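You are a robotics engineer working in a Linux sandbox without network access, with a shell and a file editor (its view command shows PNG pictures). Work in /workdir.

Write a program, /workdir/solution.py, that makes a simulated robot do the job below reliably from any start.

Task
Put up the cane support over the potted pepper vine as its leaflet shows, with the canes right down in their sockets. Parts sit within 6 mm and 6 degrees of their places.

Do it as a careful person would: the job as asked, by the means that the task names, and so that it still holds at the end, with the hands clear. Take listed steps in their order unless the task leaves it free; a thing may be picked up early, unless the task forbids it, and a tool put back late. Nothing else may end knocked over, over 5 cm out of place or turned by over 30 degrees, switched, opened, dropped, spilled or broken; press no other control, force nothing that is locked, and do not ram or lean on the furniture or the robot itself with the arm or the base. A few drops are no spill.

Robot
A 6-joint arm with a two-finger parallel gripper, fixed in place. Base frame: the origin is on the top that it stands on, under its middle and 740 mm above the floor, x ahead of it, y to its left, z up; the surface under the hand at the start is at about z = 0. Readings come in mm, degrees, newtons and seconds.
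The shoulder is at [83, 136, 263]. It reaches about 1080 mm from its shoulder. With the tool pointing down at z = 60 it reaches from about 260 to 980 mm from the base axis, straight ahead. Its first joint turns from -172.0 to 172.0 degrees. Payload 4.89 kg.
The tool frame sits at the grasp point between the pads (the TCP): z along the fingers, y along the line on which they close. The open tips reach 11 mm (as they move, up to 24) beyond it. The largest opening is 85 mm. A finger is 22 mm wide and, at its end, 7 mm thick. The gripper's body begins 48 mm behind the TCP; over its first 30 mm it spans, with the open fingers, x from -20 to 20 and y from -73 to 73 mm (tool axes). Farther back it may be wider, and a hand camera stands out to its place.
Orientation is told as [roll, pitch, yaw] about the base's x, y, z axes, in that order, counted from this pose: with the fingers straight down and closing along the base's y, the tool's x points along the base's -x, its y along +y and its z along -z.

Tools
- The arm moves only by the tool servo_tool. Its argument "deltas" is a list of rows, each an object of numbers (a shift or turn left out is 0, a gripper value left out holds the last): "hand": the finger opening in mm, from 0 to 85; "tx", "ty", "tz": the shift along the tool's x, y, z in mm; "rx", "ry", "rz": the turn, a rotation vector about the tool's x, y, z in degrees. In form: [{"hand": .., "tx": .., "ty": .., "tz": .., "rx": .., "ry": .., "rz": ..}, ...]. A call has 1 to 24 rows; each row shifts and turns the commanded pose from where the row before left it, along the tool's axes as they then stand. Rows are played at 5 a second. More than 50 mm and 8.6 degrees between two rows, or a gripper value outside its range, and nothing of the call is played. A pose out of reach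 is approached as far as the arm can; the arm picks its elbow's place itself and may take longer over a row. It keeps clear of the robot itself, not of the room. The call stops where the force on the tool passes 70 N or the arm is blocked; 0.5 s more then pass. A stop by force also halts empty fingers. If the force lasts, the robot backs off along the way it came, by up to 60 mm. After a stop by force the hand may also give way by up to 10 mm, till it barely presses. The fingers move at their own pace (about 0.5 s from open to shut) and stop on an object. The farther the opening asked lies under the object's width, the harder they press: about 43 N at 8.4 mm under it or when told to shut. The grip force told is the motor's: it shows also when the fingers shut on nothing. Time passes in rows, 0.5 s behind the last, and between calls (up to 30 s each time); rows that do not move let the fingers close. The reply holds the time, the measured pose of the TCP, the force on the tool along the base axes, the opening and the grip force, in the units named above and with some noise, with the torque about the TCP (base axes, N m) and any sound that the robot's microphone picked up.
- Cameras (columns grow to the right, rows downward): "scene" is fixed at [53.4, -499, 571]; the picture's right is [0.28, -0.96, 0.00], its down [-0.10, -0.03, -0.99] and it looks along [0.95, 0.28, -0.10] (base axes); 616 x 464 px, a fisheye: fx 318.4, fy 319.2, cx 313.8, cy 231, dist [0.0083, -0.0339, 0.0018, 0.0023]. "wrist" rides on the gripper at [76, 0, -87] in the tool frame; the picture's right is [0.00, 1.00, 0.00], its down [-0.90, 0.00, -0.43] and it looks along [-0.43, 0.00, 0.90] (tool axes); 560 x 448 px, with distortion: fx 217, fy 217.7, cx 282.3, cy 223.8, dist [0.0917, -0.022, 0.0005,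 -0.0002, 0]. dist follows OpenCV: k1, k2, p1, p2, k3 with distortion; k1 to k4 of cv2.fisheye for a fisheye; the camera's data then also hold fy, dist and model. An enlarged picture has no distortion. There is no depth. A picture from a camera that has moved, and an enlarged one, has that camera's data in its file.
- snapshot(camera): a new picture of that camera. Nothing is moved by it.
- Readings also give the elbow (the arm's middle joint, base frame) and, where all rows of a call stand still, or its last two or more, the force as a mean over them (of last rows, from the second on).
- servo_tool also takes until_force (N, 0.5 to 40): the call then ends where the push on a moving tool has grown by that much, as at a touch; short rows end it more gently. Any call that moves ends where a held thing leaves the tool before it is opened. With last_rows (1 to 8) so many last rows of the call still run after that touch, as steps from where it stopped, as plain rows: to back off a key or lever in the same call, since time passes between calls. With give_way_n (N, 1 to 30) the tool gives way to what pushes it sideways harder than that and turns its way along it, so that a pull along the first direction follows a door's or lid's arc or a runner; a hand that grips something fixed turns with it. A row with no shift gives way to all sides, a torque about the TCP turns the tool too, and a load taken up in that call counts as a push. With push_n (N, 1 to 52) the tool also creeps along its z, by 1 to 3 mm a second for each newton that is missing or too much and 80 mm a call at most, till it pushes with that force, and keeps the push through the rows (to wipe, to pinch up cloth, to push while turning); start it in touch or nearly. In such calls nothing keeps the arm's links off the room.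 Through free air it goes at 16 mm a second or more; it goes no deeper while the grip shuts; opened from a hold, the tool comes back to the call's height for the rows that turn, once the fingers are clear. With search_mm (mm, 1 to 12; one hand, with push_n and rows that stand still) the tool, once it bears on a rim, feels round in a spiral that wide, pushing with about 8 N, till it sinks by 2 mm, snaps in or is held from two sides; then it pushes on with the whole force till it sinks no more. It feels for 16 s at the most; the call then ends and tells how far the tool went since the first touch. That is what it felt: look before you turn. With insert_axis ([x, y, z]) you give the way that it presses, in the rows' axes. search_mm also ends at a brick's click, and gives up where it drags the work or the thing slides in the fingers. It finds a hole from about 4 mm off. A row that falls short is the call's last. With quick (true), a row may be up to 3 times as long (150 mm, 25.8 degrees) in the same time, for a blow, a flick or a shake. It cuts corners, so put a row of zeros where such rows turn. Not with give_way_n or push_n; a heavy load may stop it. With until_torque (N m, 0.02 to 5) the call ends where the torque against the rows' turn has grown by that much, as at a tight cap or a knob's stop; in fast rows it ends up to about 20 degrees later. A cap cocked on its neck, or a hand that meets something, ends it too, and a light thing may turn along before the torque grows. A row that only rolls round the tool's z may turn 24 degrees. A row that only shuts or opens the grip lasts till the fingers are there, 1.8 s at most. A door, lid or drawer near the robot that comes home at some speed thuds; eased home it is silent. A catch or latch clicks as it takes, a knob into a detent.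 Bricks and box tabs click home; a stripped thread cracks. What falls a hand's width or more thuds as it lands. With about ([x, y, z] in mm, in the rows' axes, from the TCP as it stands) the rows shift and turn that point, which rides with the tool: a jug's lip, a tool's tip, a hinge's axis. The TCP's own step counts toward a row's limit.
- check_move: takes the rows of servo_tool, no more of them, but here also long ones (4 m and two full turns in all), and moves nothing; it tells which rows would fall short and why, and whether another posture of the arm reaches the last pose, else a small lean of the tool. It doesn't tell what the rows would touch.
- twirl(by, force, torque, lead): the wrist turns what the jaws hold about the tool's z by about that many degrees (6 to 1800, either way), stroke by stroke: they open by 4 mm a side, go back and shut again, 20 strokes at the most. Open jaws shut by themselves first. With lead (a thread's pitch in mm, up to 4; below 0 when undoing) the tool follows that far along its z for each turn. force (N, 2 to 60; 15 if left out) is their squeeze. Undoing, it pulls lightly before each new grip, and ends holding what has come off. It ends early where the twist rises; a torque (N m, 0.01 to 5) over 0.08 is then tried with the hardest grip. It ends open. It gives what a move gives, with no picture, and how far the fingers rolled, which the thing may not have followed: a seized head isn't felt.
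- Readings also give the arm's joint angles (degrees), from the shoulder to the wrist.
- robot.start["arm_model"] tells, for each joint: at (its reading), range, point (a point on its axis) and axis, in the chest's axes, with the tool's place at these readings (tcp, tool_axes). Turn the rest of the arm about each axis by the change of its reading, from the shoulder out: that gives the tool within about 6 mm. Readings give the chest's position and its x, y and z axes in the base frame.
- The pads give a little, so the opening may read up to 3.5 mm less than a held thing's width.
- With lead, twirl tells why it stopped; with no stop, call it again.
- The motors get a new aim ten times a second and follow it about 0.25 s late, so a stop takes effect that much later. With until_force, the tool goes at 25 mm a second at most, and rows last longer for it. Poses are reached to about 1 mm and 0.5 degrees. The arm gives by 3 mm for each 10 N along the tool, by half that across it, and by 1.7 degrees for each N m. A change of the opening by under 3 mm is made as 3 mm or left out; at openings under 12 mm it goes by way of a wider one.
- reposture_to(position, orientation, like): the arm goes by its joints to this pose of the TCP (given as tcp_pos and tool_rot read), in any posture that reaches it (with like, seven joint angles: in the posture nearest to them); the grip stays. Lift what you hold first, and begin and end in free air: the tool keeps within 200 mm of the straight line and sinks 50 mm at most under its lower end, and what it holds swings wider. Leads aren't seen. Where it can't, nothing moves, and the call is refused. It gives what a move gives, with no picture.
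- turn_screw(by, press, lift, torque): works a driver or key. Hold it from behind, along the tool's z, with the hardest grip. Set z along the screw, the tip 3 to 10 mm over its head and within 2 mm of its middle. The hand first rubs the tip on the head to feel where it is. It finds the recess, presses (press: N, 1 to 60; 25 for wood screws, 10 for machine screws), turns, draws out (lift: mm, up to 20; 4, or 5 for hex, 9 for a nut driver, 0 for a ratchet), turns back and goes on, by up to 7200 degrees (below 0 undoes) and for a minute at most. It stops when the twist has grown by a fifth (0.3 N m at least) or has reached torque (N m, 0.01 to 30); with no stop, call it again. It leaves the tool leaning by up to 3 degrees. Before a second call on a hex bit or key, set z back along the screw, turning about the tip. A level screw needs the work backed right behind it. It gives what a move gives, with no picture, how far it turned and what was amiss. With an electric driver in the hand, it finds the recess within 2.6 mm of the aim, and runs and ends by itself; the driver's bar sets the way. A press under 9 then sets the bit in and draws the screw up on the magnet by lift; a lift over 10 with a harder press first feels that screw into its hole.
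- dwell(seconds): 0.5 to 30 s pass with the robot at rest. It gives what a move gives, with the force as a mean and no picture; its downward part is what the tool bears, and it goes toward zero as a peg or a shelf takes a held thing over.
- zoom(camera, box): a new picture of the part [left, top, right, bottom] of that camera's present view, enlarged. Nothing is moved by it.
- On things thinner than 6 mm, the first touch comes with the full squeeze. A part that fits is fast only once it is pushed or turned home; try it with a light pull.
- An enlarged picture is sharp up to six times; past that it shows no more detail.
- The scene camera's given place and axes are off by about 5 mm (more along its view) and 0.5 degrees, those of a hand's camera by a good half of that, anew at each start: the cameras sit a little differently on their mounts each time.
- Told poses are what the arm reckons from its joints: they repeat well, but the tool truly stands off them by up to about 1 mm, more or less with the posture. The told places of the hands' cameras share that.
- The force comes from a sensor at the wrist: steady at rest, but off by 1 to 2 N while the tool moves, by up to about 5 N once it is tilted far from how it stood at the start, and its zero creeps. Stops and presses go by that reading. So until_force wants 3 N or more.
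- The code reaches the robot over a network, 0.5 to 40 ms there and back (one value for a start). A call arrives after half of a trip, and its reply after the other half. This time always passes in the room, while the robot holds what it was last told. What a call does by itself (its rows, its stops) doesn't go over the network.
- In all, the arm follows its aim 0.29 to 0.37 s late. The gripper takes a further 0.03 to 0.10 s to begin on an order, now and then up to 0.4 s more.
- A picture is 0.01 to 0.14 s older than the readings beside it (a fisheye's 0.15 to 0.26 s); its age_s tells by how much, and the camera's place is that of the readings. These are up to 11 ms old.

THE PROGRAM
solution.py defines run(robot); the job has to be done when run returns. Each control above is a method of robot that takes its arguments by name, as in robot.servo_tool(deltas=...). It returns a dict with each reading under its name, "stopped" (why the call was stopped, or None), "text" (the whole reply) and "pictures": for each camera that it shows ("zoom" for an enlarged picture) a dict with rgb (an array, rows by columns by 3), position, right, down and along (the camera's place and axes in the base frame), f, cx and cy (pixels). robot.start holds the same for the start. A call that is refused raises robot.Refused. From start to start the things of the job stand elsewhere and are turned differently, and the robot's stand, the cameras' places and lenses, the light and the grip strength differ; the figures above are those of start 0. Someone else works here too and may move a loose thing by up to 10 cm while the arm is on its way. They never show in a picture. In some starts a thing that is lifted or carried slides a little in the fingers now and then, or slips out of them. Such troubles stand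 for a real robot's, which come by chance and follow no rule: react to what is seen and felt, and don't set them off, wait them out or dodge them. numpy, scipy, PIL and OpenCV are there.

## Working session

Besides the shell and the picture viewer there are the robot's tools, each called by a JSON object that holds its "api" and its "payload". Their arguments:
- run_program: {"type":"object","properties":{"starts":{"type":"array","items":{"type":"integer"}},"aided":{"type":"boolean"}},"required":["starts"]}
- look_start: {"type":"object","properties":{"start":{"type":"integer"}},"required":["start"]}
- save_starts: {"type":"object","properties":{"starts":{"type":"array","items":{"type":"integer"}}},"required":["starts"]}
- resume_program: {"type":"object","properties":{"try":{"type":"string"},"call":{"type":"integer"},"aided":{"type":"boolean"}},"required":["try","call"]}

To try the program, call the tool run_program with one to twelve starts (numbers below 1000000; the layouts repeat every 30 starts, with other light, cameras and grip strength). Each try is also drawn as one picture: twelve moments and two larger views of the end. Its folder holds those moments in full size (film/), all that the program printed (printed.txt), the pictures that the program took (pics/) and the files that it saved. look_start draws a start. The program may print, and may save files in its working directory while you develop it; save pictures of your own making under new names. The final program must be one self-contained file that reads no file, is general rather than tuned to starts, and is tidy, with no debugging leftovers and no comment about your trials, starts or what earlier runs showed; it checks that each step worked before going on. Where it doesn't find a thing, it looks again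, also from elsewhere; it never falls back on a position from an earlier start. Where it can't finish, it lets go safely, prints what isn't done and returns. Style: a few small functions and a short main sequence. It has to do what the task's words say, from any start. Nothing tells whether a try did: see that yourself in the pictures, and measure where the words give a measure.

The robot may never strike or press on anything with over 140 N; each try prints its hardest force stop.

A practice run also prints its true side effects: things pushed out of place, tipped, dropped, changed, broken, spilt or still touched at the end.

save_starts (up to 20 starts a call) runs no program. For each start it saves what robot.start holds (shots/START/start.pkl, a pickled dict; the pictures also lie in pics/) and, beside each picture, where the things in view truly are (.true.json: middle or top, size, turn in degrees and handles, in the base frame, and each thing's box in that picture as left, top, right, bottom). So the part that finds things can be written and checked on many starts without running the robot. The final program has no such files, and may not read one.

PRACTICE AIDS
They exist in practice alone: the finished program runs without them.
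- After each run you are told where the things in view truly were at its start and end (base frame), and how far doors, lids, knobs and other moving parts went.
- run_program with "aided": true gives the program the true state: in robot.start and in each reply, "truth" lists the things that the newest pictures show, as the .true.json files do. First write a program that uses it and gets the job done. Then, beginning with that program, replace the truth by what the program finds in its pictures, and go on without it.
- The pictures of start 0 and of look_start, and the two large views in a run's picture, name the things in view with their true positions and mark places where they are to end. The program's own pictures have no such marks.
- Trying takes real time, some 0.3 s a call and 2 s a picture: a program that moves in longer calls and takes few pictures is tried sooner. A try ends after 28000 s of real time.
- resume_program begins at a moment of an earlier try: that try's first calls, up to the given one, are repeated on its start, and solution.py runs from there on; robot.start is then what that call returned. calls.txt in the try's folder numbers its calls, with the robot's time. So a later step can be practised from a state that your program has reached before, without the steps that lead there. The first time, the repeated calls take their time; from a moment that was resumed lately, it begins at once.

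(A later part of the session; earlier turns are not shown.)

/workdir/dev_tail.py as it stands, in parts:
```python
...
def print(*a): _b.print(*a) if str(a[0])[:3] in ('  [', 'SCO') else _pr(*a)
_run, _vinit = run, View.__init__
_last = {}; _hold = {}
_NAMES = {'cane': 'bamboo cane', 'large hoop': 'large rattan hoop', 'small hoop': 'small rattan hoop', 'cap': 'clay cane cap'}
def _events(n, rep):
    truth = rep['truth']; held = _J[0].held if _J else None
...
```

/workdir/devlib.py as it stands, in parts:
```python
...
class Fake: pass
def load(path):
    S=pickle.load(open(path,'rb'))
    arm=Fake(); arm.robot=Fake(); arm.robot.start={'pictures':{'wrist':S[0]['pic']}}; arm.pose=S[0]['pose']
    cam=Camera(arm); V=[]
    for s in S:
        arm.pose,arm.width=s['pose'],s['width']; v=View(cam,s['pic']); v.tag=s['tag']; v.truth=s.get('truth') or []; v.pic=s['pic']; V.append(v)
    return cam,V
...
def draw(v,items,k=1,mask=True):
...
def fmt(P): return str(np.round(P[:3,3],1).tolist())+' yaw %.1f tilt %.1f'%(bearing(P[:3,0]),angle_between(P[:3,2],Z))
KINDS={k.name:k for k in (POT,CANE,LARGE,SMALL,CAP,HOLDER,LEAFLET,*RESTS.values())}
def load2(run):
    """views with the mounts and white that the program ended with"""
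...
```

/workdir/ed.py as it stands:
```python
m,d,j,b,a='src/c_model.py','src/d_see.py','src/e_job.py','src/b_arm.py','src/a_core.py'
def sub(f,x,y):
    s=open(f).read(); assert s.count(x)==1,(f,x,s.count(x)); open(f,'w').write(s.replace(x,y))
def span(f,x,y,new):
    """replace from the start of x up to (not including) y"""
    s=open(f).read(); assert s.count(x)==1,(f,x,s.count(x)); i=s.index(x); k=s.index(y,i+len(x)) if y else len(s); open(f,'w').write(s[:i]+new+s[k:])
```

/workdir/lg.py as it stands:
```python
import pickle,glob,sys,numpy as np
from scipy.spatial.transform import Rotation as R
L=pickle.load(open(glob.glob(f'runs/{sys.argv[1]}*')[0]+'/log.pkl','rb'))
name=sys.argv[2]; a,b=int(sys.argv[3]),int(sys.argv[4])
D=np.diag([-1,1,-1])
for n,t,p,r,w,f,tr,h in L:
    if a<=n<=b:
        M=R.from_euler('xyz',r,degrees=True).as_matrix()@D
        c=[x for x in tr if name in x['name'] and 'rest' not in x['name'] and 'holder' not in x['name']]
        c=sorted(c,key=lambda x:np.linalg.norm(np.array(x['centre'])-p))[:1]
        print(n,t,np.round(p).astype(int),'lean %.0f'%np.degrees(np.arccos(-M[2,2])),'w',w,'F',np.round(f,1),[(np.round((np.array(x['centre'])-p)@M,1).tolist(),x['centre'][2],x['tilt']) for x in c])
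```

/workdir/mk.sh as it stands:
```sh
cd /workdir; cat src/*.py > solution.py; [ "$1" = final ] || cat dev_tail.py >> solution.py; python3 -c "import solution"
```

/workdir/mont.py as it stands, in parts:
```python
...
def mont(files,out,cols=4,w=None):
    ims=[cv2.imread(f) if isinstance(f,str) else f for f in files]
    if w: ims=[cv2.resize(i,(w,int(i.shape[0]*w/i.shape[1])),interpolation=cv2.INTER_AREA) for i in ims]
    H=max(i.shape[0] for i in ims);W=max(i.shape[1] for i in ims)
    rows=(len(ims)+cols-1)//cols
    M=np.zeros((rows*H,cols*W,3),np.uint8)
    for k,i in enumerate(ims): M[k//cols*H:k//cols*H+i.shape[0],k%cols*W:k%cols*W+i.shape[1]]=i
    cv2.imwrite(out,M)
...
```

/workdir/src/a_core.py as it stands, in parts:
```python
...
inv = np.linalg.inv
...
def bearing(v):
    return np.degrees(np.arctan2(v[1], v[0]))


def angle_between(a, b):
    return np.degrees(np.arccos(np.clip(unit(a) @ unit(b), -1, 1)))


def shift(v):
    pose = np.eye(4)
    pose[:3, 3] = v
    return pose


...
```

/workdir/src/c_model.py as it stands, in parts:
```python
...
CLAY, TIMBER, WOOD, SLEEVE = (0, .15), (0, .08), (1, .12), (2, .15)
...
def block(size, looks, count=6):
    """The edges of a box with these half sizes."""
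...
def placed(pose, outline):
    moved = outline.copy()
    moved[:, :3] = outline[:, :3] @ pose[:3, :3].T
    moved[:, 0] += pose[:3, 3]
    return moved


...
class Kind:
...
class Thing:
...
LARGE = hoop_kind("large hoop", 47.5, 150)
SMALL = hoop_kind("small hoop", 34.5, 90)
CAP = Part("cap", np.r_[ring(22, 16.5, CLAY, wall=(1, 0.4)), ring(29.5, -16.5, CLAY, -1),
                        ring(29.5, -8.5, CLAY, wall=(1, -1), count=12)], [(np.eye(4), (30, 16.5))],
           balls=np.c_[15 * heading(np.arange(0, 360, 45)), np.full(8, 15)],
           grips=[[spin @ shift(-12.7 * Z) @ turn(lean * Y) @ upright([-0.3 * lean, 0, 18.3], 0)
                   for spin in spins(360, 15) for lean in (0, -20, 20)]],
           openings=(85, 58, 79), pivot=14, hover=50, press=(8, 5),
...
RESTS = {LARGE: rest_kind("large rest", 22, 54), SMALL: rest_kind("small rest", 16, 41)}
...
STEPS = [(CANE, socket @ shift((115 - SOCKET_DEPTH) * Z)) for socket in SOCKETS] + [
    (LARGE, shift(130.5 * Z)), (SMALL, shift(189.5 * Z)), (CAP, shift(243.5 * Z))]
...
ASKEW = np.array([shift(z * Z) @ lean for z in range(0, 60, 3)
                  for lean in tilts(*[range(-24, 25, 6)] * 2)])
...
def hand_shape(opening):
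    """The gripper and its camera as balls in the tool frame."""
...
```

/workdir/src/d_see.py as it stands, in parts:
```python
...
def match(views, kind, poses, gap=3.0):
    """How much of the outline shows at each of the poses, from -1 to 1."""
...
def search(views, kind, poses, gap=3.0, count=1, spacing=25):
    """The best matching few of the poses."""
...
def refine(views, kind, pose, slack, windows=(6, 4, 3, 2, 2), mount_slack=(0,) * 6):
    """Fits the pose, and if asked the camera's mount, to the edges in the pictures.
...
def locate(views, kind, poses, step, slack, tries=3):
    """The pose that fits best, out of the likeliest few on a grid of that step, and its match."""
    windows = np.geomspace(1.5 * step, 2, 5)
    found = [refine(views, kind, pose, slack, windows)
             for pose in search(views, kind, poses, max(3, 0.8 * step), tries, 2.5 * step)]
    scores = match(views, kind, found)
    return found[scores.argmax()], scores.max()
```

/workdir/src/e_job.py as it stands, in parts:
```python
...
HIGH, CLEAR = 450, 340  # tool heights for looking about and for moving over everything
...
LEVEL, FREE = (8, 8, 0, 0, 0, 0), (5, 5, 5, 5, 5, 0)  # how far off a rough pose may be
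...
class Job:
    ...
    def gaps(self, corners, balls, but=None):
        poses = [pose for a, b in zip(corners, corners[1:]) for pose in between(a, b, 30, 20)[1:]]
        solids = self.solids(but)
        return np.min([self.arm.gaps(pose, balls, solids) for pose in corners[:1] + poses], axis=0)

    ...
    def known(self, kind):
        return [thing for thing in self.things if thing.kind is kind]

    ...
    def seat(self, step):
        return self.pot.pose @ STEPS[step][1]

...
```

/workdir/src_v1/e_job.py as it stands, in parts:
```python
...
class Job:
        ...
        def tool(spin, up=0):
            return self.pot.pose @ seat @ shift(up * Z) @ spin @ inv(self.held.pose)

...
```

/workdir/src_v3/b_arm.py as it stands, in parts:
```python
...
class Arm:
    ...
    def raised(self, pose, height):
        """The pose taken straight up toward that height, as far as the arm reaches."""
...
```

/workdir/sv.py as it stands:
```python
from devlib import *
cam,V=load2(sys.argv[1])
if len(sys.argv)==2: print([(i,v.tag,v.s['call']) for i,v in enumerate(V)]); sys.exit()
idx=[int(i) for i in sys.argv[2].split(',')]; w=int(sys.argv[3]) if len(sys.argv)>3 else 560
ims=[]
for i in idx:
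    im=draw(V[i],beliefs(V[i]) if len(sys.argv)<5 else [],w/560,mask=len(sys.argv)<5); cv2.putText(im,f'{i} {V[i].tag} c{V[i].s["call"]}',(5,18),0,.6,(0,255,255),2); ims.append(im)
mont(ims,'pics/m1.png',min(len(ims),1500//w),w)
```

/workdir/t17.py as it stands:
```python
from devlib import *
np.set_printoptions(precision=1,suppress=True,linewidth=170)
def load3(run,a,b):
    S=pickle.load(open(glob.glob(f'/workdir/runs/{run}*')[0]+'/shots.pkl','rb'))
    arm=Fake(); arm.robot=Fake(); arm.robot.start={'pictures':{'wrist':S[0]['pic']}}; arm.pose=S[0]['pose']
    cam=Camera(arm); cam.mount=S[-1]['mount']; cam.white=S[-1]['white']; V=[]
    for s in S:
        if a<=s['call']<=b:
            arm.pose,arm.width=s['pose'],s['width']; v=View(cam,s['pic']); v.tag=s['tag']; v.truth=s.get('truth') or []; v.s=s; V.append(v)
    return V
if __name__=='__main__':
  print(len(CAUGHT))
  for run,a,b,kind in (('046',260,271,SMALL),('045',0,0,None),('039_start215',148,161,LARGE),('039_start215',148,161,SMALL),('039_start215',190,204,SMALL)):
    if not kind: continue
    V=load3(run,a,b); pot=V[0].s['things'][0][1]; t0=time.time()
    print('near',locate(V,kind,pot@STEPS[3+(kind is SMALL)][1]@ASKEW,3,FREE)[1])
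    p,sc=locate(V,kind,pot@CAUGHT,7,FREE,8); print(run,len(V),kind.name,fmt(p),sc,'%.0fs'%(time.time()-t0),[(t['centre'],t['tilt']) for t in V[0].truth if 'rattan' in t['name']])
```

{"api": "run_program", "payload": {"starts": [221,222], "aided": true}}

```text
start 221: the program ran to its end; ended at 971 s after 668 calls; force stops 0; side effects: none; picture: runs/049_start221/film.png
truly, at the start (base frame, mm): pepper vine pot middle [360.0, -474.0, 84.0], turned -89.0 degrees; bamboo cane middle [159.0, -263.0, 120.0], turned -99.0 degrees; bamboo cane middle [223.0, -274.0, 120.0], turned -99.0 degrees; bamboo cane middle [287.0, -284.0, 120.0], turned -99.0 degrees; large rattan hoop middle [268.0, -698.0, 16.0], turned -123.0 degrees; small rattan hoop middle [425.0, -326.0, 16.0], turned -92.0 degrees; clay cane cap middle [190.0, -567.0, 17.0], turned -84.0 degrees; cane holder middle [223.0, -273.0, 23.0], turned -99.0 degrees; small hoop rest middle [425.0, -326.0, 6.0], turned -92.0 degrees; large hoop rest middle [268.0, -698.0, 6.0], turned -123.0 degrees
truly, at the end (base frame, mm): pepper vine pot middle [360.0, -474.0, 84.0], turned -89.0 degrees; bamboo cane middle [342.0, -507.0, 142.0], turned 165.0 degrees; bamboo cane middle [341.0, -443.0, 142.0], turned -156.0 degrees; bamboo cane middle [397.0, -474.0, 142.0], turned 84.0 degrees; large rattan hoop middle [360.0, -474.0, 130.0], turned 45.0 degrees; small rattan hoop middle [360.0, -474.0, 189.0], turned -1.0 degrees; clay cane cap middle [360.0, -475.0, 244.0], turned -68.0 degrees
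  [195] INHAND large hoop [-0. 42. 37.] -> [-44. -37. 342.] z 15.0 tilt 13 w 0.0
  [195] Trouble: dropped at 72.
  [232] EXAM z 15.0 tilt 13 rough [ 2. -1.  0.] err [ 0.6 -1.2  0.8] -0.5 match 0.90 views 2
  [317] INHAND small hoop [-0. 31. 30.] -> [ -24. -266.  232.] z 10.0 tilt 10 w 0.0
  [317] Trouble: dropped at 29.
  [360] EXAM z 10.0 tilt 10 rough [-1. -4.  6.] err [ 0.6 -0.9  1.4] -0.8 match 0.98 views 4
  [376] INHAND small hoop [  0. -31.  33.] -> [-29. 107. 238.] z 4.0 tilt 0 w 0.0
  [376] STOP stopped in row 5: the held thing left the tool; the commanded pose is  [415.1, -273.3, 265.1] 0.0
  [376] Trouble: a move fell short (stopped in row 5: the held thing left the tool).
  [417] EXAM z 4.0 tilt 0 rough [-0. -6. 12.] err [-0.  -1.  -0.5] 0.0 match 0.99 views 3
  [441] Trouble: there is no room for the hand.
  [510] INHAND small hoop [  0. -31.  29.] -> [  9. 160. 289.] z 12.0 tilt 14 w 0.0
  [510] Trouble: dropped at 41.
  [554] EXAM z 12.0 tilt 14 rough [ 1. -1.  4.] err [ 0.5 -0.8  1.7] -1.0 match 0.92 views 4
  [570] INHAND small hoop [-0. 30. 34.] -> [-0. 24. 42.] z 310.0 tilt 21 w 8.5
  [640] REVIEW 5 err [-1.  0.  1.] tilt 6.1 true 0 z 244.0 match 0.81
  [640] Trouble: the cap isn't seen in its place.
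  [668] The cane support is up.
SCORE 6 ['large  r0 z130 t2', 'small  r0 z189 t2']

start 222: the program ran to its end; ended at 1432 s after 838 calls; force stops 0; side effects: pv hoop small on the floor; picture: runs/049_start222/film.png
truly, at the start (base frame, mm): pepper vine pot middle [475.0, -335.0, 84.0], turned 176.0 degrees; bamboo cane middle [749.0, -316.0, 120.0], turned -159.0 degrees; bamboo cane middle [772.0, -376.0, 120.0], turned -159.0 degrees; bamboo cane middle [795.0, -437.0, 120.0], turned -159.0 degrees; large rattan hoop middle [265.0, -282.0, 16.0], turned -172.0 degrees; small rattan hoop middle [622.0, -513.0, 16.0], turned -174.0 degrees; clay cane cap middle [559.0, -127.0, 17.0], turned -97.0 degrees; pepper vine support leaflet middle [189.0, -577.0, 133.0], turned 178.0 degrees; large hoop rest middle [265.0, -282.0, 6.0], turned -172.0 degrees
truly, at the end (base frame, mm): pepper vine pot middle [475.0, -335.0, 84.0], turned 176.0 degrees; bamboo cane middle [508.0, -319.0, 142.0], turned -38.0 degrees; bamboo cane middle [445.0, -315.0, 142.0], turned 92.0 degrees; bamboo cane middle [473.0, -372.0, 142.0], turned 72.0 degrees; large rattan hoop middle [475.0, -335.0, 131.0], turned -70.0 degrees; clay cane cap middle [559.0, -127.0, 17.0], turned -97.0 degrees
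  [43] INHAND cane [ -0.   0. 105.] -> [  2.  -1. 165.] z 120.0 tilt 1 w 0.0
  [43] STOP stopped in row 4: the held thing left the tool; the commanded pose is  [749.5, -314.8, 285.1] 0.0
  [43] Trouble: a move fell short (stopped in row 4: the held thing left the tool).
  [232] INHAND large hoop [  0. -44.  36.] -> [  4.  31. 280.] z 16.0 tilt 4 w 0.0
  [232] STOP stopped in row 5: the held thing left the tool; the commanded pose is  [315.5, -261.7, 286.0] 0.0
  [232] Trouble: a move fell short (stopped in row 5: the held thing left the tool).
  [295] INHAND large hoop [-0. 44. 37.] -> [-63. -10. 358.] z 4.0 tilt 0 w 0.0
  [295] Trouble: dropped at 82.
  [336] EXAM z 4.0 tilt 0 rough [ 1. -4. 12.] err [-0.1  0.1 -0.5] 0.0 match 0.97 views 3
  [361] Trouble: there is no room for the hand.
  [420] INHAND large hoop [  1. -44.  36.] -> [  1. -35.  50.] z 306.0 tilt 20 w 8.0
  [488] INHAND small hoop [  0. -32.  29.] -> [1526.   42. 1097.] z -701.0 tilt 88 w 0.0
  [488] Trouble: dropped at 51.
  [489] INHAND small hoop [1526.   42. 1097.] -> [1635.  -32. 1125.] z -702.0 tilt 79 w 0.0
  [528] CAUGHT 0.52 err [ -655. -1558.   792.] tilt 58 true (79, 'z', -702.0, 'r 1729')
  [576] Trouble: no small hoop is to be seen.
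  [615] CAUGHT 0.50 err [ -660. -1574.   806.] tilt 57 true (79, 'z', -702.0, 'r 1729')
  [663] Trouble: no small hoop is to be seen.
  [702] CAUGHT 0.47 err [ -658. -1572.   805.] tilt 57 true (79, 'z', -702.0, 'r 1729')
  [750] Trouble: no small hoop is to be seen.
  [789] CAUGHT 0.47 err [ -636. -1557.   800.] tilt 54 true (79, 'z', -702.0, 'r 1729')
  [837] Trouble: no small hoop is to be seen.
  [838] Not in place: small hoop, cap.
SCORE 4 ['large  r0 z131 t0', 'small  r1729 z-702 t79', 'clay c r224 z17 t0']
```

```bash
cd /workdir && cat > t18.py <<'E'
import pickle,glob,sys,numpy as np
np.set_printoptions(precision=1,suppress=True,linewidth=170)
for f in sorted(sum([glob.glob(f'runs/{p}*/rev.pkl') for p in sys.argv[1:]],[])):
    R=pickle.load(open(f,'rb'))
    print(f.split('/')[1],[ '%.1f/%d z%.1f m%.2f'%(r[2],r[3],r[1][2],r[4]) for r in R if r[0]==5])
E
python t18.py 038 039 045 049; python sv.py 049_start221 | tail -c 600
```

```text
038_start200 ['0.5/0 z0.0 m0.81']
038_start201 ['0.2/0 z-0.3 m0.80']
038_start202 ['25.8/0 z232.8 m0.09', '0.1/0 z-0.6 m0.79']
038_start203 ['0.7/0 z-0.2 m0.83']
038_start204 ['0.9/0 z-0.1 m0.82']
038_start205 ['0.3/0 z-0.2 m0.84', '0.5/0 z-0.2 m0.84']
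039_start206 ['0.5/0 z-0.3 m0.83']
039_start207 []
039_start208 ['0.4/0 z-0.1 m0.79']
039_start209 ['0.3/0 z-0.4 m0.78']
039_start210 ['0.5/0 z-0.4 m0.83']
039_start211 ['0.5/0 z-0.1 m0.80']
039_start212 []
039_start213 ['0.4/0 z-0.1 m0.83']
039_start214 ['0.1/0 z-0.1 m0.83']
039_start215 ['1.2/0 z-0.2 m0.79']
039_start216 ['0.0/0 z-0.2 m0.81']
039_start217 ['0.1/0 z-0.1 m0.83']
045_start218 ['0.6/1 z-0.0 m0.78']
049_start221 ['6.1/0 z0.5 m0.81', '0.5/0 z0.3 m0.79']
049_start222 []
42), (104, 'look_round', 546), (105, 'look_round', 550), (106, 'look_round', 554), (107, 'get_ready', 559), (108, 'get_ready', 562), (109, 'carry', 572), (110, 'carry', 576), (111, 'carry', 579), (112, 'look_round', 591), (113, 'look_round', 595), (114, 'look_round', 599), (115, 'get_ready', 604), (116, 'get_ready', 607), (117, 'carry', 617), (118, 'carry', 620), (119, 'look_round', 632), (120, 'look_round', 636), (121, 'look_round', 640), (122, 'look_round', 647), (123, 'look_round', 651), (124, 'look_round', 655), (125, 'look_round', 659), (126, 'look_round', 663), (127, 'look_round', 667)]
```

```bash
cd /workdir && cat > t19.py <<'E'
from t17 import *
V=load3('049_start221',630,641); pot=V[0].s['things'][0][1]; seat=pot@STEPS[5][1]
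p=search(V,CAP,seat@ASKEW,3,3,7.5)
for q in p+[seat]:
    print(fmt(inv(seat)@q),match(V,CAP,q))
    for k in range(2):
        q=refine(V,CAP,q,FREE,np.geomspace(4.5,2,5)); print('   ',fmt(inv(seat)@q),match(V,CAP,q),match(V,CAP,q,1.5))
for g in (3,2,1.5): print(g,fmt(inv(seat)@search(V,CAP,seat@ASKEW,g)[0]))
E
python t19.py
```

```text
[0.0, 0.0, 0.0] yaw 0.3 tilt 8.5 [0.8]
    [-0.2, -0.3, 1.1] yaw 0.0 tilt 0.2 [0.8] [0.8]
    [-0.2, -0.3, 1.1] yaw 0.0 tilt 0.2 [0.8] [0.8]
[0.0, 0.0, 39.0] yaw -3.9 tilt 30.0 [0.5]
    [2.2, -0.4, 41.0] yaw -2.2 tilt 30.2 [0.4] [0.3]
    [2.2, -0.8, 41.1] yaw -2.0 tilt 30.5 [0.4] [0.3]
[0.0, 0.0, 9.0] yaw 2.9 tilt 25.5 [0.4]
    [-0.9, 0.9, 1.0] yaw -1.1 tilt 6.0 [0.8] [0.7]
    [-0.2, -0.3, 1.1] yaw -1.2 tilt 0.2 [0.8] [0.8]
[0.0, 0.0, 0.0] yaw 0.0 tilt 0.0 [0.8]
    [-0.2, -0.3, 1.1] yaw -0.0 tilt 0.2 [0.8] [0.8]
    [-0.2, -0.3, 1.1] yaw -0.0 tilt 0.2 [0.8] [0.8]
3 [0.0, 0.0, 0.0] yaw 0.3 tilt 8.5
2 [0.0, 0.0, 0.0] yaw 0.0 tilt 0.0
1.5 [0.0, 0.0, 0.0] yaw 0.0 tilt 0.0
```

```bash
cd /workdir && cat > e6.py <<'E'
from ed import *
sub(d,'''    scores = match(views, kind, found)
    return found[scores.argmax()], scores.max()
''','''    pose = refine(views, kind, found[match(views, kind, found).argmax()], slack, (3, 2, 2))
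    return pose, match(views, kind, pose)[0]
''')
E
python e6.py; sh mk.sh; grep -h "left the tool" runs/0*/printed.txt | grep STOP | sed 's/STOP stopped in//; s/: the held thing left the tool; the commanded pose is//' | head -30; grep -c . runs/049_start222/calls.txt; sed -n 40,45p runs/049_start222/calls.txt | cut -c1-200
```

```text
  [217]  row 4 now the measured one [612.9, -493.7, 244.7] 0.0
  [177]  row 4  [228.6, -295.9, 223.6] 0.0
  [178]  row 6  [247.7, -355.7, 296.2] 0.0
  [132]  row 4  [275.2, -259.9, 91.5] 0.0
  [169]  row 5  [279.0, -271.5, 275.7] 0.0
  [175]  row 4  [223.1, -296.5, 45.7] 0.0
  [431]  row 5  [617.1, -348.6, 92.7] 0.0
  [41]  row 5  [258.9, -343.1, 91.4] 0.0
  [80]  row 6  [263.8, -348.3, 33.2] 0.0
  [178]  row 5  [253.5, -348.6, 285.9] 0.0
  [244]  row 4  [544.1, -464.2, 232.8] 0.0
  [112]  row 6  [647.7, -410.9, 336.8] 0.0
  [137]  row 5  [618.0, -15.6, 91.5] 0.0
  [376]  row 5  [415.1, -273.3, 265.1] 0.0
  [43]  row 4  [749.5, -314.8, 285.1] 0.0
  [232]  row 5  [315.5, -261.7, 286.0] 0.0
838
40 58.2 s servo_tool
41 59.2 s dwell
42 60.0 s servo_tool
43 61.3 s servo_tool
44 62.4 s dwell
45 63.4 s servo_tool
```

{"api": "run_program", "payload": {"starts": [223,224,225,226,227,228,229,230], "aided": true}}

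```text
start 223: the program ran to its end; ended at 636 s after 438 calls; force stops 0; side effects: none; picture: runs/050_start223/film.png
truly, at the start (base frame, mm): pepper vine pot middle [461.0, -271.0, 84.0], turned -175.0 degrees; bamboo cane middle [746.0, -320.0, 120.0], turned 173.0 degrees; bamboo cane middle [738.0, -384.0, 120.0], turned 173.0 degrees; bamboo cane middle [730.0, -449.0, 120.0], turned 173.0 degrees; large rattan hoop middle [248.0, -248.0, 16.0], turned -172.0 degrees; small rattan hoop middle [630.0, -348.0, 16.0], turned 170.0 degrees; clay cane cap middle [550.0, -511.0, 17.0], turned 177.0 degrees; large hoop rest middle [248.0, -248.0, 6.0], turned -172.0 degrees
truly, at the end (base frame, mm): pepper vine pot middle [403.0, -272.0, 84.0], turned -175.0 degrees; bamboo cane middle [433.0, -250.0, 142.0], turned -36.0 degrees; bamboo cane middle [369.0, -256.0, 142.0], turned 76.0 degrees; bamboo cane middle [406.0, -309.0, 142.0], turned 69.0 degrees; large rattan hoop middle [402.0, -272.0, 131.0], turned 171.0 degrees; small rattan hoop middle [630.0, -348.0, 16.0], turned 170.0 degrees; clay cane cap middle [550.0, -511.0, 17.0], turned 177.0 degrees; cane holder middle [738.0, -384.0, 23.0], turned 173.0 degrees; small hoop rest middle [629.0, -348.0, 6.0], turned 169.0 degrees
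  [19] EVENT pepper vine pot [ 461. -271.   84.] -> [ 403. -272.   84.] yaw -175.0 -175.0 tilt 0
  [29] Trouble: the pictures of the pot don't agree.
  [278] Trouble: the fingers missed the small hoop.
  [331] Trouble: the fingers missed the small hoop.
  [384] Trouble: the fingers missed the small hoop.
  [437] Trouble: the fingers missed the small hoop.
  [438] Not in place: small hoop, cap.
SCORE 4 ['large  r1 z131 t1', 'small  r239 z16 t0', 'clay c r281 z17 t0']

start 224: the program ran to its end; ended at 482 s after 348 calls; force stops 0; side effects: none; picture: runs/050_start224/film.png
truly, at the start (base frame, mm): pepper vine pot middle [372.0, -347.0, 84.0], turned -178.0 degrees; bamboo cane middle [646.0, -183.0, 120.0], turned -167.0 degrees; bamboo cane middle [661.0, -246.0, 120.0], turned -167.0 degrees; bamboo cane middle [676.0, -309.0, 120.0], turned -167.0 degrees; large rattan hoop middle [175.0, -331.0, 16.0], turned 168.0 degrees; small rattan hoop middle [529.0, -430.0, 16.0], turned 174.0 degrees; clay cane cap middle [315.0, -161.0, 17.0], turned 7.0 degrees; large hoop rest middle [175.0, -331.0, 6.0], turned 168.0 degrees; small hoop rest middle [529.0, -430.0, 6.0], turned 174.0 degrees; pepper vine support leaflet middle [100.0, -582.0, 133.0], turned -179.0 degrees; cane holder middle [662.0, -246.0, 23.0], turned -167.0 degrees
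truly, at the end (base frame, mm): pepper vine pot middle [394.0, -298.0, 84.0], turned -178.0 degrees; bamboo cane middle [361.0, -281.0, 142.0], turned 71.0 degrees; bamboo cane middle [425.0, -278.0, 142.0], turned -20.0 degrees; bamboo cane middle [394.0, -335.0, 142.0], turned 77.0 degrees; large rattan hoop middle [394.0, -298.0, 131.0], turned 161.0 degrees; small rattan hoop middle [394.0, -298.0, 189.0], turned 151.0 degrees; clay cane cap middle [394.0, -298.0, 244.0], turned 9.0 degrees
  [19] EVENT pepper vine pot [ 372. -347.   84.] -> [ 394. -298.   84.] yaw -178.0 -178.0 tilt 0
  [29] Trouble: the pictures of the pot don't agree.
  [348] The cane support is up.
SCORE 6 ['large  r0 z131 t1', 'small  r0 z189 t1']

start 225: the program ran to its end; ended at 461 s after 311 calls; force stops 0; side effects: none; picture: runs/050_start225/film.png
truly, at the start (base frame, mm): pepper vine pot middle [470.0, -285.0, 84.0], turned 180.0 degrees; bamboo cane middle [794.0, -130.0, 120.0], turned 168.0 degrees; bamboo cane middle [781.0, -194.0, 120.0], turned 168.0 degrees; bamboo cane middle [767.0, -258.0, 120.0], turned 168.0 degrees; large rattan hoop middle [257.0, -293.0, 16.0], turned 146.0 degrees; small rattan hoop middle [656.0, -329.0, 16.0], turned -148.0 degrees; clay cane cap middle [512.0, -68.0, 17.0], turned 87.0 degrees
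truly, at the end (base frame, mm): pepper vine pot middle [470.0, -285.0, 84.0], turned 180.0 degrees; bamboo cane middle [470.0, -322.0, 142.0], turned 34.0 degrees; bamboo cane middle [438.0, -267.0, 142.0], turned 54.0 degrees; bamboo cane middle [502.0, -266.0, 142.0], turned -47.0 degrees; large rattan hoop middle [470.0, -285.0, 131.0], turned 153.0 degrees; small rattan hoop middle [470.0, -285.0, 189.0], turned -171.0 degrees; clay cane cap middle [471.0, -285.0, 244.0], turned 66.0 degrees
  [311] The cane support is up.
SCORE 6 ['large  r0 z131 t1', 'small  r0 z189 t1']

start 226: the program ran to its end; ended at 456 s after 321 calls; force stops 0; side effects: none; picture: runs/050_start226/film.png
truly, at the start (base frame, mm): pepper vine pot middle [412.0, -308.0, 84.0], turned 178.0 degrees; bamboo cane middle [680.0, -150.0, 120.0], turned -162.0 degrees; bamboo cane middle [700.0, -211.0, 120.0], turned -162.0 degrees; bamboo cane middle [719.0, -273.0, 120.0], turned -162.0 degrees; large rattan hoop middle [224.0, -393.0, 16.0], turned 166.0 degrees; small rattan hoop middle [603.0, -420.0, 16.0], turned 169.0 degrees; clay cane cap middle [403.0, -462.0, 17.0], turned 8.0 degrees; cane holder middle [700.0, -211.0, 23.0], turned -162.0 degrees
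truly, at the end (base frame, mm): pepper vine pot middle [412.0, -308.0, 84.0], turned 178.0 degrees; bamboo cane middle [410.0, -346.0, 142.0], turned 58.0 degrees; bamboo cane middle [445.0, -290.0, 142.0], turned -24.0 degrees; bamboo cane middle [381.0, -289.0, 142.0], turned 86.0 degrees; large rattan hoop middle [412.0, -309.0, 131.0], turned 158.0 degrees; small rattan hoop middle [413.0, -309.0, 190.0], turned 146.0 degrees; clay cane cap middle [414.0, -309.0, 244.0], turned 17.0 degrees
  [321] The cane support is up.
SCORE 6 ['large  r1 z131 t1', 'small  r1 z190 t2']

start 227: the program ran to its end; ended at 472 s after 323 calls; force stops 0; side effects: none; picture: runs/050_start227/film.png
truly, at the start (base frame, mm): pepper vine pot middle [473.0, -300.0, 84.0], turned -178.0 degrees; bamboo cane middle [690.0, -157.0, 120.0], turned -179.0 degrees; bamboo cane middle [691.0, -222.0, 120.0], turned -179.0 degrees; bamboo cane middle [691.0, -287.0, 120.0], turned -179.0 degrees; large rattan hoop middle [271.0, -250.0, 16.0], turned 175.0 degrees; small rattan hoop middle [568.0, -456.0, 16.0], turned -173.0 degrees; clay cane cap middle [544.0, -117.0, 17.0], turned 128.0 degrees; pepper vine support leaflet middle [181.0, -524.0, 133.0], turned 180.0 degrees; small hoop rest middle [568.0, -456.0, 6.0], turned -173.0 degrees; large hoop rest middle [271.0, -250.0, 6.0], turned 175.0 degrees
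truly, at the end (base frame, mm): pepper vine pot middle [473.0, -300.0, 84.0], turned -178.0 degrees; bamboo cane middle [474.0, -337.0, 142.0], turned 53.0 degrees; bamboo cane middle [440.0, -283.0, 142.0], turned 77.0 degrees; bamboo cane middle [504.0, -280.0, 142.0], turned -23.0 degrees; large rattan hoop middle [473.0, -300.0, 131.0], turned 169.0 degrees; small rattan hoop middle [473.0, -300.0, 189.0], turned 151.0 degrees; clay cane cap middle [473.0, -300.0, 244.0], turned 104.0 degrees
  [323] The cane support is up.
SCORE 6 ['large  r0 z131 t1', 'small  r0 z189 t1']

start 228: the program ran to its end; ended at 454 s after 318 calls; force stops 0; side effects: none; picture: runs/050_start228/film.png
truly, at the start (base frame, mm): pepper vine pot middle [420.0, -360.0, 84.0], turned -177.0 degrees; bamboo cane middle [683.0, -382.0, 120.0], turned -129.0 degrees; bamboo cane middle [734.0, -422.0, 120.0], turned -129.0 degrees; bamboo cane middle [785.0, -463.0, 120.0], turned -129.0 degrees; large rattan hoop middle [210.0, -312.0, 16.0], turned -173.0 degrees; small rattan hoop middle [583.0, -409.0, 16.0], turned -172.0 degrees; clay cane cap middle [481.0, -198.0, 17.0], turned 93.0 degrees; pepper vine support leaflet middle [90.0, -573.0, 133.0], turned -179.0 degrees; large hoop rest middle [210.0, -312.0, 6.0], turned -173.0 degrees
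truly, at the end (base frame, mm): pepper vine pot middle [420.0, -360.0, 84.0], turned -177.0 degrees; bamboo cane middle [451.0, -340.0, 142.0], turned -2.0 degrees; bamboo cane middle [421.0, -397.0, 142.0], turned 112.0 degrees; large rattan hoop middle [420.0, -360.0, 131.0], turned 138.0 degrees; small rattan hoop middle [420.0, -361.0, 189.0], turned -163.0 degrees; clay cane cap middle [420.0, -360.0, 244.0], turned 76.0 degrees
  [318] The cane support is up.
SCORE 6 ['large  r0 z131 t1', 'small  r1 z189 t1']

start 229: the program ran to its end; ended at 446 s after 301 calls; force stops 0; side effects: none; picture: runs/050_start229/film.png
truly, at the start (base frame, mm): pepper vine pot middle [301.0, -479.0, 84.0], turned -85.0 degrees; bamboo cane middle [319.0, -145.0, 120.0], turned -101.0 degrees; bamboo cane middle [383.0, -157.0, 120.0], turned -101.0 degrees; bamboo cane middle [446.0, -169.0, 120.0], turned -101.0 degrees; large rattan hoop middle [313.0, -699.0, 16.0], turned -97.0 degrees; small rattan hoop middle [478.0, -393.0, 16.0], turned -119.0 degrees; clay cane cap middle [149.0, -448.0, 17.0], turned 5.0 degrees; small hoop rest middle [478.0, -393.0, 6.0], turned -119.0 degrees; cane holder middle [383.0, -157.0, 23.0], turned -101.0 degrees; pepper vine support leaflet middle [585.0, -765.0, 133.0], turned -89.0 degrees
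truly, at the end (base frame, mm): pepper vine pot middle [301.0, -479.0, 84.0], turned -85.0 degrees; bamboo cane middle [280.0, -449.0, 142.0], turned 153.0 degrees; bamboo cane middle [338.0, -476.0, 142.0], turned 88.0 degrees; bamboo cane middle [286.0, -513.0, 142.0], turned 119.0 degrees; large rattan hoop middle [301.0, -480.0, 130.0], turned -136.0 degrees; small rattan hoop middle [301.0, -479.0, 189.0], turned -114.0 degrees; clay cane cap middle [302.0, -479.0, 244.0], turned 16.0 degrees
  [301] The cane support is up.
SCORE 6 ['large  r1 z130 t2', 'small  r0 z189 t2']

start 230: the program ran to its end; ended at 456 s after 323 calls; force stops 0; side effects: none; picture: runs/050_start230/film.png
truly, at the start (base frame, mm): pepper vine pot middle [372.0, -321.0, 84.0], turned -172.0 degrees; bamboo cane middle [698.0, -220.0, 120.0], turned -179.0 degrees; bamboo cane middle [699.0, -285.0, 120.0], turned -179.0 degrees; bamboo cane middle [701.0, -350.0, 120.0], turned -179.0 degrees; large rattan hoop middle [167.0, -369.0, 16.0], turned 175.0 degrees; small rattan hoop middle [585.0, -344.0, 16.0], turned 178.0 degrees; clay cane cap middle [521.0, -147.0, 17.0], turned 32.0 degrees; pepper vine support leaflet middle [88.0, -569.0, 133.0], turned -180.0 degrees; large hoop rest middle [167.0, -369.0, 6.0], turned 175.0 degrees
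truly, at the end (base frame, mm): pepper vine pot middle [372.0, -321.0, 84.0], turned -172.0 degrees; bamboo cane middle [378.0, -357.0, 142.0], turned 61.0 degrees; bamboo cane middle [401.0, -298.0, 142.0], turned -16.0 degrees; bamboo cane middle [338.0, -307.0, 142.0], turned 82.0 degrees; large rattan hoop middle [372.0, -321.0, 130.0], turned -174.0 degrees; small rattan hoop middle [372.0, -321.0, 189.0], turned -160.0 degrees; clay cane cap middle [372.0, -321.0, 244.0], turned 1.0 degrees
  [203] INHAND large hoop [ 0. 45. 36.] -> [ 0. 42. 41.] z 184.0 tilt 4 w 8.7
  [323] The cane support is up.
SCORE 6 ['large  r0 z130 t2', 'small  r0 z189 t2']
```

```bash
cd /workdir && python lg.py 050_start223 "small rattan" 270 279; python sv.py 050_start223 | tr ')' '\n' | grep -E "'get_ready', 2[67]"; grep -n "" runs/050_start223/calls.txt | sed -n 272,279p
```

```text
270 388.7 [ 664 -407  340] lean 23 w 18.7 F [ 0.5 -0.5 -0.7] [([0.1, 63.6, 325.1], 16.0, 0)]
272 390.6 [ 664 -406   97] lean 23 w 18.7 F [ 0.6 -1.  -0.2] [([0.1, -30.5, 100.7], 16.0, 0)]
273 391.7 [ 664 -406   97] lean 23 w 18.7 F [ 0.4 -0.8 -0.3] [([0.1, -30.6, 100.8], 16.0, 0)]
275 392.7 [ 658 -396   68] lean 23 w 18.7 F [ 0.4 -0.6  0.3] [([0.7, -30.8, 69.8], 16.0, 0)]
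276 395.5 [ 651 -386   39] lean 23 w 18.4 F [0.6 0.  1.8] [([1.1, -30.5, 37.9], 16.0, 1)]
277 396.4 [ 651 -386   39] lean 23 w 18.4 F [ 0.4 -0.1  1.8] [([1.0, -30.6, 37.9], 16.0, 0)]
278 398.0 [ 665 -410  103] lean 23 w 18.7 F [ 0.2 -0.5 -0.7] [([1.3, -30.6, 108.0], 16.0, 0)]
279 399.0 [ 665 -409  103] lean 23 w 18.7 F [ 0.3 -0.4 -0.6] [([1.1, -30.6, 107.9], 16.0, 0)]
, (50, 'get_ready', 271
, (51, 'get_ready', 274
272:272 390.6 s servo_tool
273:273 391.7 s dwell
274:274 391.7 s snapshot
275:275 392.7 s servo_tool
276:276 395.5 s servo_tool
277:277 396.4 s servo_tool
278:278 398.0 s servo_tool
279:279 399.0 s dwell
```

```bash
cd /workdir && cat > t20.py <<'E'
from t17 import *
for r in sorted(glob.glob('runs/050*')+glob.glob('runs/049*')):
    S=pickle.load(open(r+'/shots.pkl','rb')); s=[s for s in S if s['tag']=='get_ready'][0]
    T={t['name']:t for s2 in S for t in (s2['truth'] or []) if s2['call']<=s['call']}
    out=[]
    for n,tn in (('large rest','large hoop rest'),('small rest','small hoop rest')):
        p=[p for k,p in s['things'] if k==n]
        out.append((n,[((q[:3,3]-T[tn]['centre'])[:2].round(0),round((bearing(q[:3,0])-T[tn]['yaw']+90)%180-90)) for q in p]))
    print(r[-3:],out)
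E
python t20.py; python sv.py 050_start223 50,51 700
```

```text
221 [('large rest', [(array([-0.,  0.]), 0)]), ('small rest', [(array([ 1., -2.]), -1)])]
222 [('large rest', [(array([ 2., -0.]), -1)]), ('small rest', [(array([-1., -0.]), 0)])]
223 [('large rest', [(array([ 0., -0.]), 0)]), ('small rest', [(array([-2.,  0.]), -1)])]
224 [('large rest', [(array([0., 4.]), -1)]), ('small rest', [(array([-3., -0.]), 0)])]
225 [('large rest', [(array([2., 0.]), -1)]), ('small rest', [(array([-2., -3.]), -1)])]
226 [('large rest', [(array([ 3., -3.]), -1)]), ('small rest', [(array([-1.,  0.]), 1)])]
227 [('large rest', [(array([1., 0.]), 0)]), ('small rest', [(array([-0., -0.]), 0)])]
228 [('large rest', [(array([2., 0.]), 0)]), ('small rest', [(array([-2., -1.]), 0)])]
229 [('large rest', [(array([2., 3.]), 0)]), ('small rest', [(array([-1.,  2.]), 0)])]
230 [('large rest', [(array([1., 0.]), 1)]), ('small rest', [(array([-0., -0.]), 1)])]
```

View /workdir/pics/m1.png

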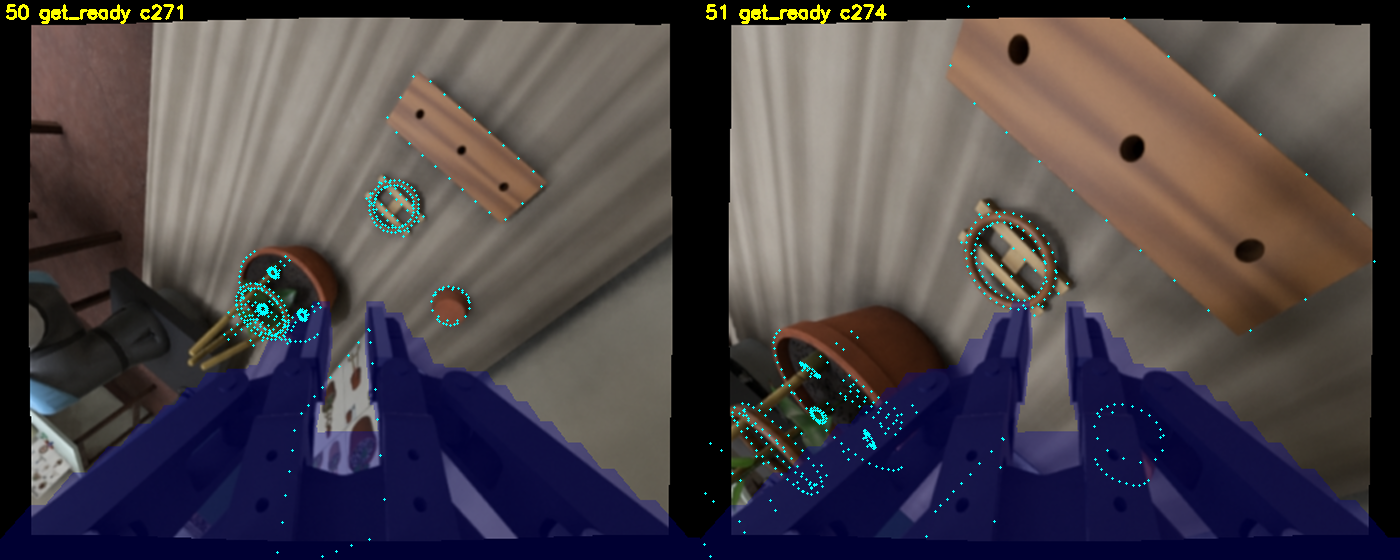

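```bash
cd /workdir && ls shots | head -40 | tr '\n' ' '; cat > t21.py <<'E'
from t17 import *
def fakejob(run,idx,start):
    S=pickle.load(open(glob.glob(f'runs/{run}*')[0]+'/shots.pkl','rb')); s=S[idx]
    rob=Fake(); rob.start=pickle.load(open(f'shots/{start%30}/start.pkl','rb')); job=Job(rob)
    job.things=[Thing(KINDS[n],p) for n,p in s['things']]; job.pot=job.things[0]; job.fitted=list(range(len(s['fitted']))); job.arm.pose=job.arm.aim=s['pose']
    return job
if __name__=='__main__':
  job=fakejob('050_start223',51,223); part=job.known(SMALL)[0]; arm=job.arm; balls=hand_shape(19)
  names=['table','plinth','mast']+[t.kind.name for t in job.things if t is not part for _ in t.kind.solids]+['fit']*4+['self']
  for g in SMALL.grips[0]:
    way=[part.pose@g@shift(-z*Z) for z in (70,2)]
    if not all(map(arm.reaches,way)): continue
    top=arm.raised(way[0],CLEAR); gp=job.gaps([top,*way],balls,part); k=np.argsort(gp)[:3]
    if gp.min()>-4: print('az %.0f lean %.0f'%(bearing(way[1][:3,3]-part.pose[:3,3]),angle_between(way[1][:3,2],-Z)),[(names[i],round(gp[i],1)) for i in k],'cost %.2f'%np.exp(-gp/6).sum(), top[2,3].round())
E
python t21.py
```

```text
0 1 10 11 12 13 14 15 16 17 18 19 2 20 21 22 23 24 25 26 27 28 29 3 30 31 32 36 37 39 4 5 6 60 61 66 67 7 8 9 az 30 lean 23 [('holder', np.float64(-3.6)), ('small rest', np.float64(4.6)), ('table', np.float64(6.4))] cost 2.82 340.0
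az 30 lean 23 [('holder', np.float64(-3.6)), ('small rest', np.float64(4.6)), ('table', np.float64(6.4))] cost 2.82 340.0
az 37 lean 23 [('holder', np.float64(1.9)), ('small rest', np.float64(2.4)), ('table', np.float64(6.4))] cost 1.93 340.0
az 37 lean 23 [('holder', np.float64(1.9)), ('small rest', np.float64(2.4)), ('table', np.float64(6.4))] cost 1.93 340.0
az 45 lean 23 [('small rest', np.float64(-2.9)), ('table', np.float64(6.4)), ('plinth', np.float64(10.9))] cost 2.34 340.0
az 45 lean 23 [('small rest', np.float64(-2.9)), ('table', np.float64(6.4)), ('plinth', np.float64(10.9))] cost 2.34 340.0
az 45 lean 36 [('small rest', np.float64(-3.8)), ('table', np.float64(3.9)), ('holder', np.float64(8.7))] cost 2.84 340.0
az 45 lean 36 [('small rest', np.float64(-3.8)), ('table', np.float64(3.9)), ('holder', np.float64(8.7))] cost 2.84 340.0
az 53 lean 23 [('small rest', np.float64(-3.2)), ('table', np.float64(6.4)), ('plinth', np.float64(10.9))] cost 2.33 340.0
az 75 lean 23 [('small rest', np.float64(-2.3)), ('small rest', np.float64(5.5)), ('table', np.float64(6.4))] cost 2.45 340.0
az 75 lean 23 [('small rest', np.float64(-2.3)), ('small rest', np.float64(5.5)), ('table', np.float64(6.4))] cost 2.45 340.0
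az 75 lean 36 [('small rest', np.float64(-3.9)), ('table', np.float64(3.9)), ('small rest', np.float64(5.1))] cost 3.03 340.0
az 75 lean 36 [('small rest', np.float64(-3.9)), ('table', np.float64(3.9)), ('small rest', np.float64(5.1))] cost 3.02 340.0
az 82 lean 23 [('small rest', np.float64(-0.5)), ('fit', np.float64(1.3)), ('small rest', np.float64(1.4))] cost 3.26 340.0
az 82 lean 23 [('small rest', np.float64(-0.5)), ('fit', np.float64(1.3)), ('small rest', np.float64(1.4))] cost 3.26 340.0
az 83 lean 36 [('small rest', np.float64(-0.8)), ('small rest', np.float64(0.8)), ('table', np.float64(3.9))] cost 2.76 340.0
az 83 lean 36 [('small rest', np.float64(-0.8)), ('small rest', np.float64(0.8)), ('table', np.float64(3.9))] cost 2.74 340.0
az -150 lean 23 [('fit', np.float64(4.0)), ('small rest', np.float64(4.2)), ('table', np.float64(6.4))] cost 1.64 340.0
az -150 lean 36 [('fit', np.float64(-1.3)), ('small rest', np.float64(3.0)), ('table', np.float64(3.9))] cost 2.73 340.0
az -143 lean 23 [('small rest', np.float64(-0.7)), ('table', np.float64(6.4)), ('plinth', np.float64(10.9))] cost 1.73 340.0
az -143 lean 36 [('small rest', np.float64(-1.8)), ('table', np.float64(3.9)), ('plinth', np.float64(10.9))] cost 2.14 340.0
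az -143 lean 36 [('small rest', np.float64(-1.8)), ('table', np.float64(3.9)), ('plinth', np.float64(10.9))] cost 2.20 340.0
az -105 lean 23 [('small rest', np.float64(-2.0)), ('small rest', np.float64(2.1)), ('table', np.float64(6.4))] cost 2.65 340.0
az -105 lean 23 [('small rest', np.float64(-2.0)), ('small rest', np.float64(2.1)), ('table', np.float64(6.4))] cost 2.65 340.0
az -98 lean 23 [('small rest', np.float64(-3.3)), ('small rest', np.float64(4.1)), ('table', np.float64(6.4))] cost 2.78 340.0
az -98 lean 23 [('small rest', np.float64(-3.3)), ('small rest', np.float64(4.1)), ('table', np.float64(6.4))] cost 2.78 340.0
az -67 lean 23 [('small rest', np.float64(-4.0)), ('table', np.float64(6.4)), ('plinth', np.float64(10.9))] cost 2.53 340.0
az -67 lean 23 [('small rest', np.float64(-4.0)), ('table', np.float64(6.4)), ('plinth', np.float64(10.9))] cost 2.53 340.0
az -60 lean 23 [('small rest', np.float64(1.5)), ('table', np.float64(6.4)), ('plinth', np.float64(10.9))] cost 1.47 340.0
az -60 lean 23 [('small rest', np.float64(1.5)), ('table', np.float64(6.4)), ('plinth', np.float64(10.9))] cost 1.47 340.0
az -53 lean 23 [('holder', np.float64(3.7)), ('small rest', np.float64(4.6)), ('table', np.float64(6.4))] cost 1.53 340.0
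az -53 lean 23 [('holder', np.float64(3.7)), ('small rest', np.float64(4.6)), ('table', np.float64(6.4))] cost 1.53 340.0
az -45 lean 23 [('holder', np.float64(-2.2)), ('small rest', np.float64(4.6)), ('table', np.float64(6.4))] cost 2.43 340.0
az -45 lean 23 [('holder', np.float64(-2.2)), ('small rest', np.float64(4.6)), ('table', np.float64(6.4))] cost 2.43 340.0
```

```bash
cd /workdir && cat > t22.py <<'E'
from t17 import *
from multiprocessing import Pool
def mk(spread,L,w=5,h=6): return Kind('r',np.concatenate([placed(shift([x,0,6]),block(np.array([w,L,h]),WOOD)) for x in (-spread,spread)]))
def one(r):
    cam,V=load2(r); out=[]
    for kind,tn,sp,L in ((LARGE,'large hoop rest',22,54),(SMALL,'small hoop rest',16,41)):
        rest=RESTS[kind]; p=[p for v in V[8:] for k,p in v.s['things'] if k==rest.name][0]
        g=[v for v in V if v.tag=='look_round' and v.tool[2,3]<220 and np.linalg.norm(v.tool[:2,3]-p[:2,3])<100][:3]
        t=[t for v in g for t in v.truth if t['name']==tn][0]; row=[]
        for k in [rest]+[mk(sp,L+d) for d in (0,2,4)]:
            q=refine(g,k,p,(5,5,0,0,0,2),(5,3,2,2)); row.append(np.r_[((q[:3,3]-t['centre'])@q[:3,:3])[:2],(bearing(q[:3,0])-t['yaw']+90)%180-90,match(g,k,q),match(g,k,q,1.2)])
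        out.append(row)
        if r[-1]=='5' and kind is SMALL: mont([draw(v,[(mk(sp,L+2),q)],1) for v in g],'pics/m1.png',3,500); print(t)
    return out
A=np.array(Pool(2).map(one,[r[5:] for r in sorted(glob.glob('runs/050*'))]))
np.set_printoptions(precision=2)
for i in (0,1):
  for k in range(4): print(i,k,A[:,i,k].mean(0),A[:,i,k].std(0))
E
python t22.py
```

```text
{'name': 'small hoop rest', 'centre': [656.0, -329.0, 6.0], 'size': [41.0, 90.0, 12.0], 'yaw': -148.0, 'tilt': 0, 'foot_top_z': [0.0, 12.0]}
0 0 [ 0.44 -0.57  0.    0.76  0.66] [0.71 1.62 0.32 0.06 0.07]
0 1 [ 0.26 -1.28 -0.03  0.73  0.71] [0.52 3.22 0.34 0.06 0.05]
0 2 [ 0.25  0.02 -0.04  0.81  0.74] [0.48 1.6  0.39 0.04 0.05]
0 3 [0.25 0.07 0.06 0.8  0.8 ] [0.47 0.51 0.41 0.02 0.02]
1 0 [0.63 0.07 0.31 0.57 0.49] [0.56 1.01 0.48 0.03 0.05]
1 1 [ 0.53 -0.01  0.1   0.6   0.6 ] [0.57 3.4  0.36 0.03 0.03]
1 2 [0.56 0.07 0.01 0.61 0.6 ] [0.54 1.26 0.27 0.01 0.01]
1 3 [ 0.51 -0.07 -0.08  0.63  0.64] [0.55 0.52 0.25 0.02 0.02]
```

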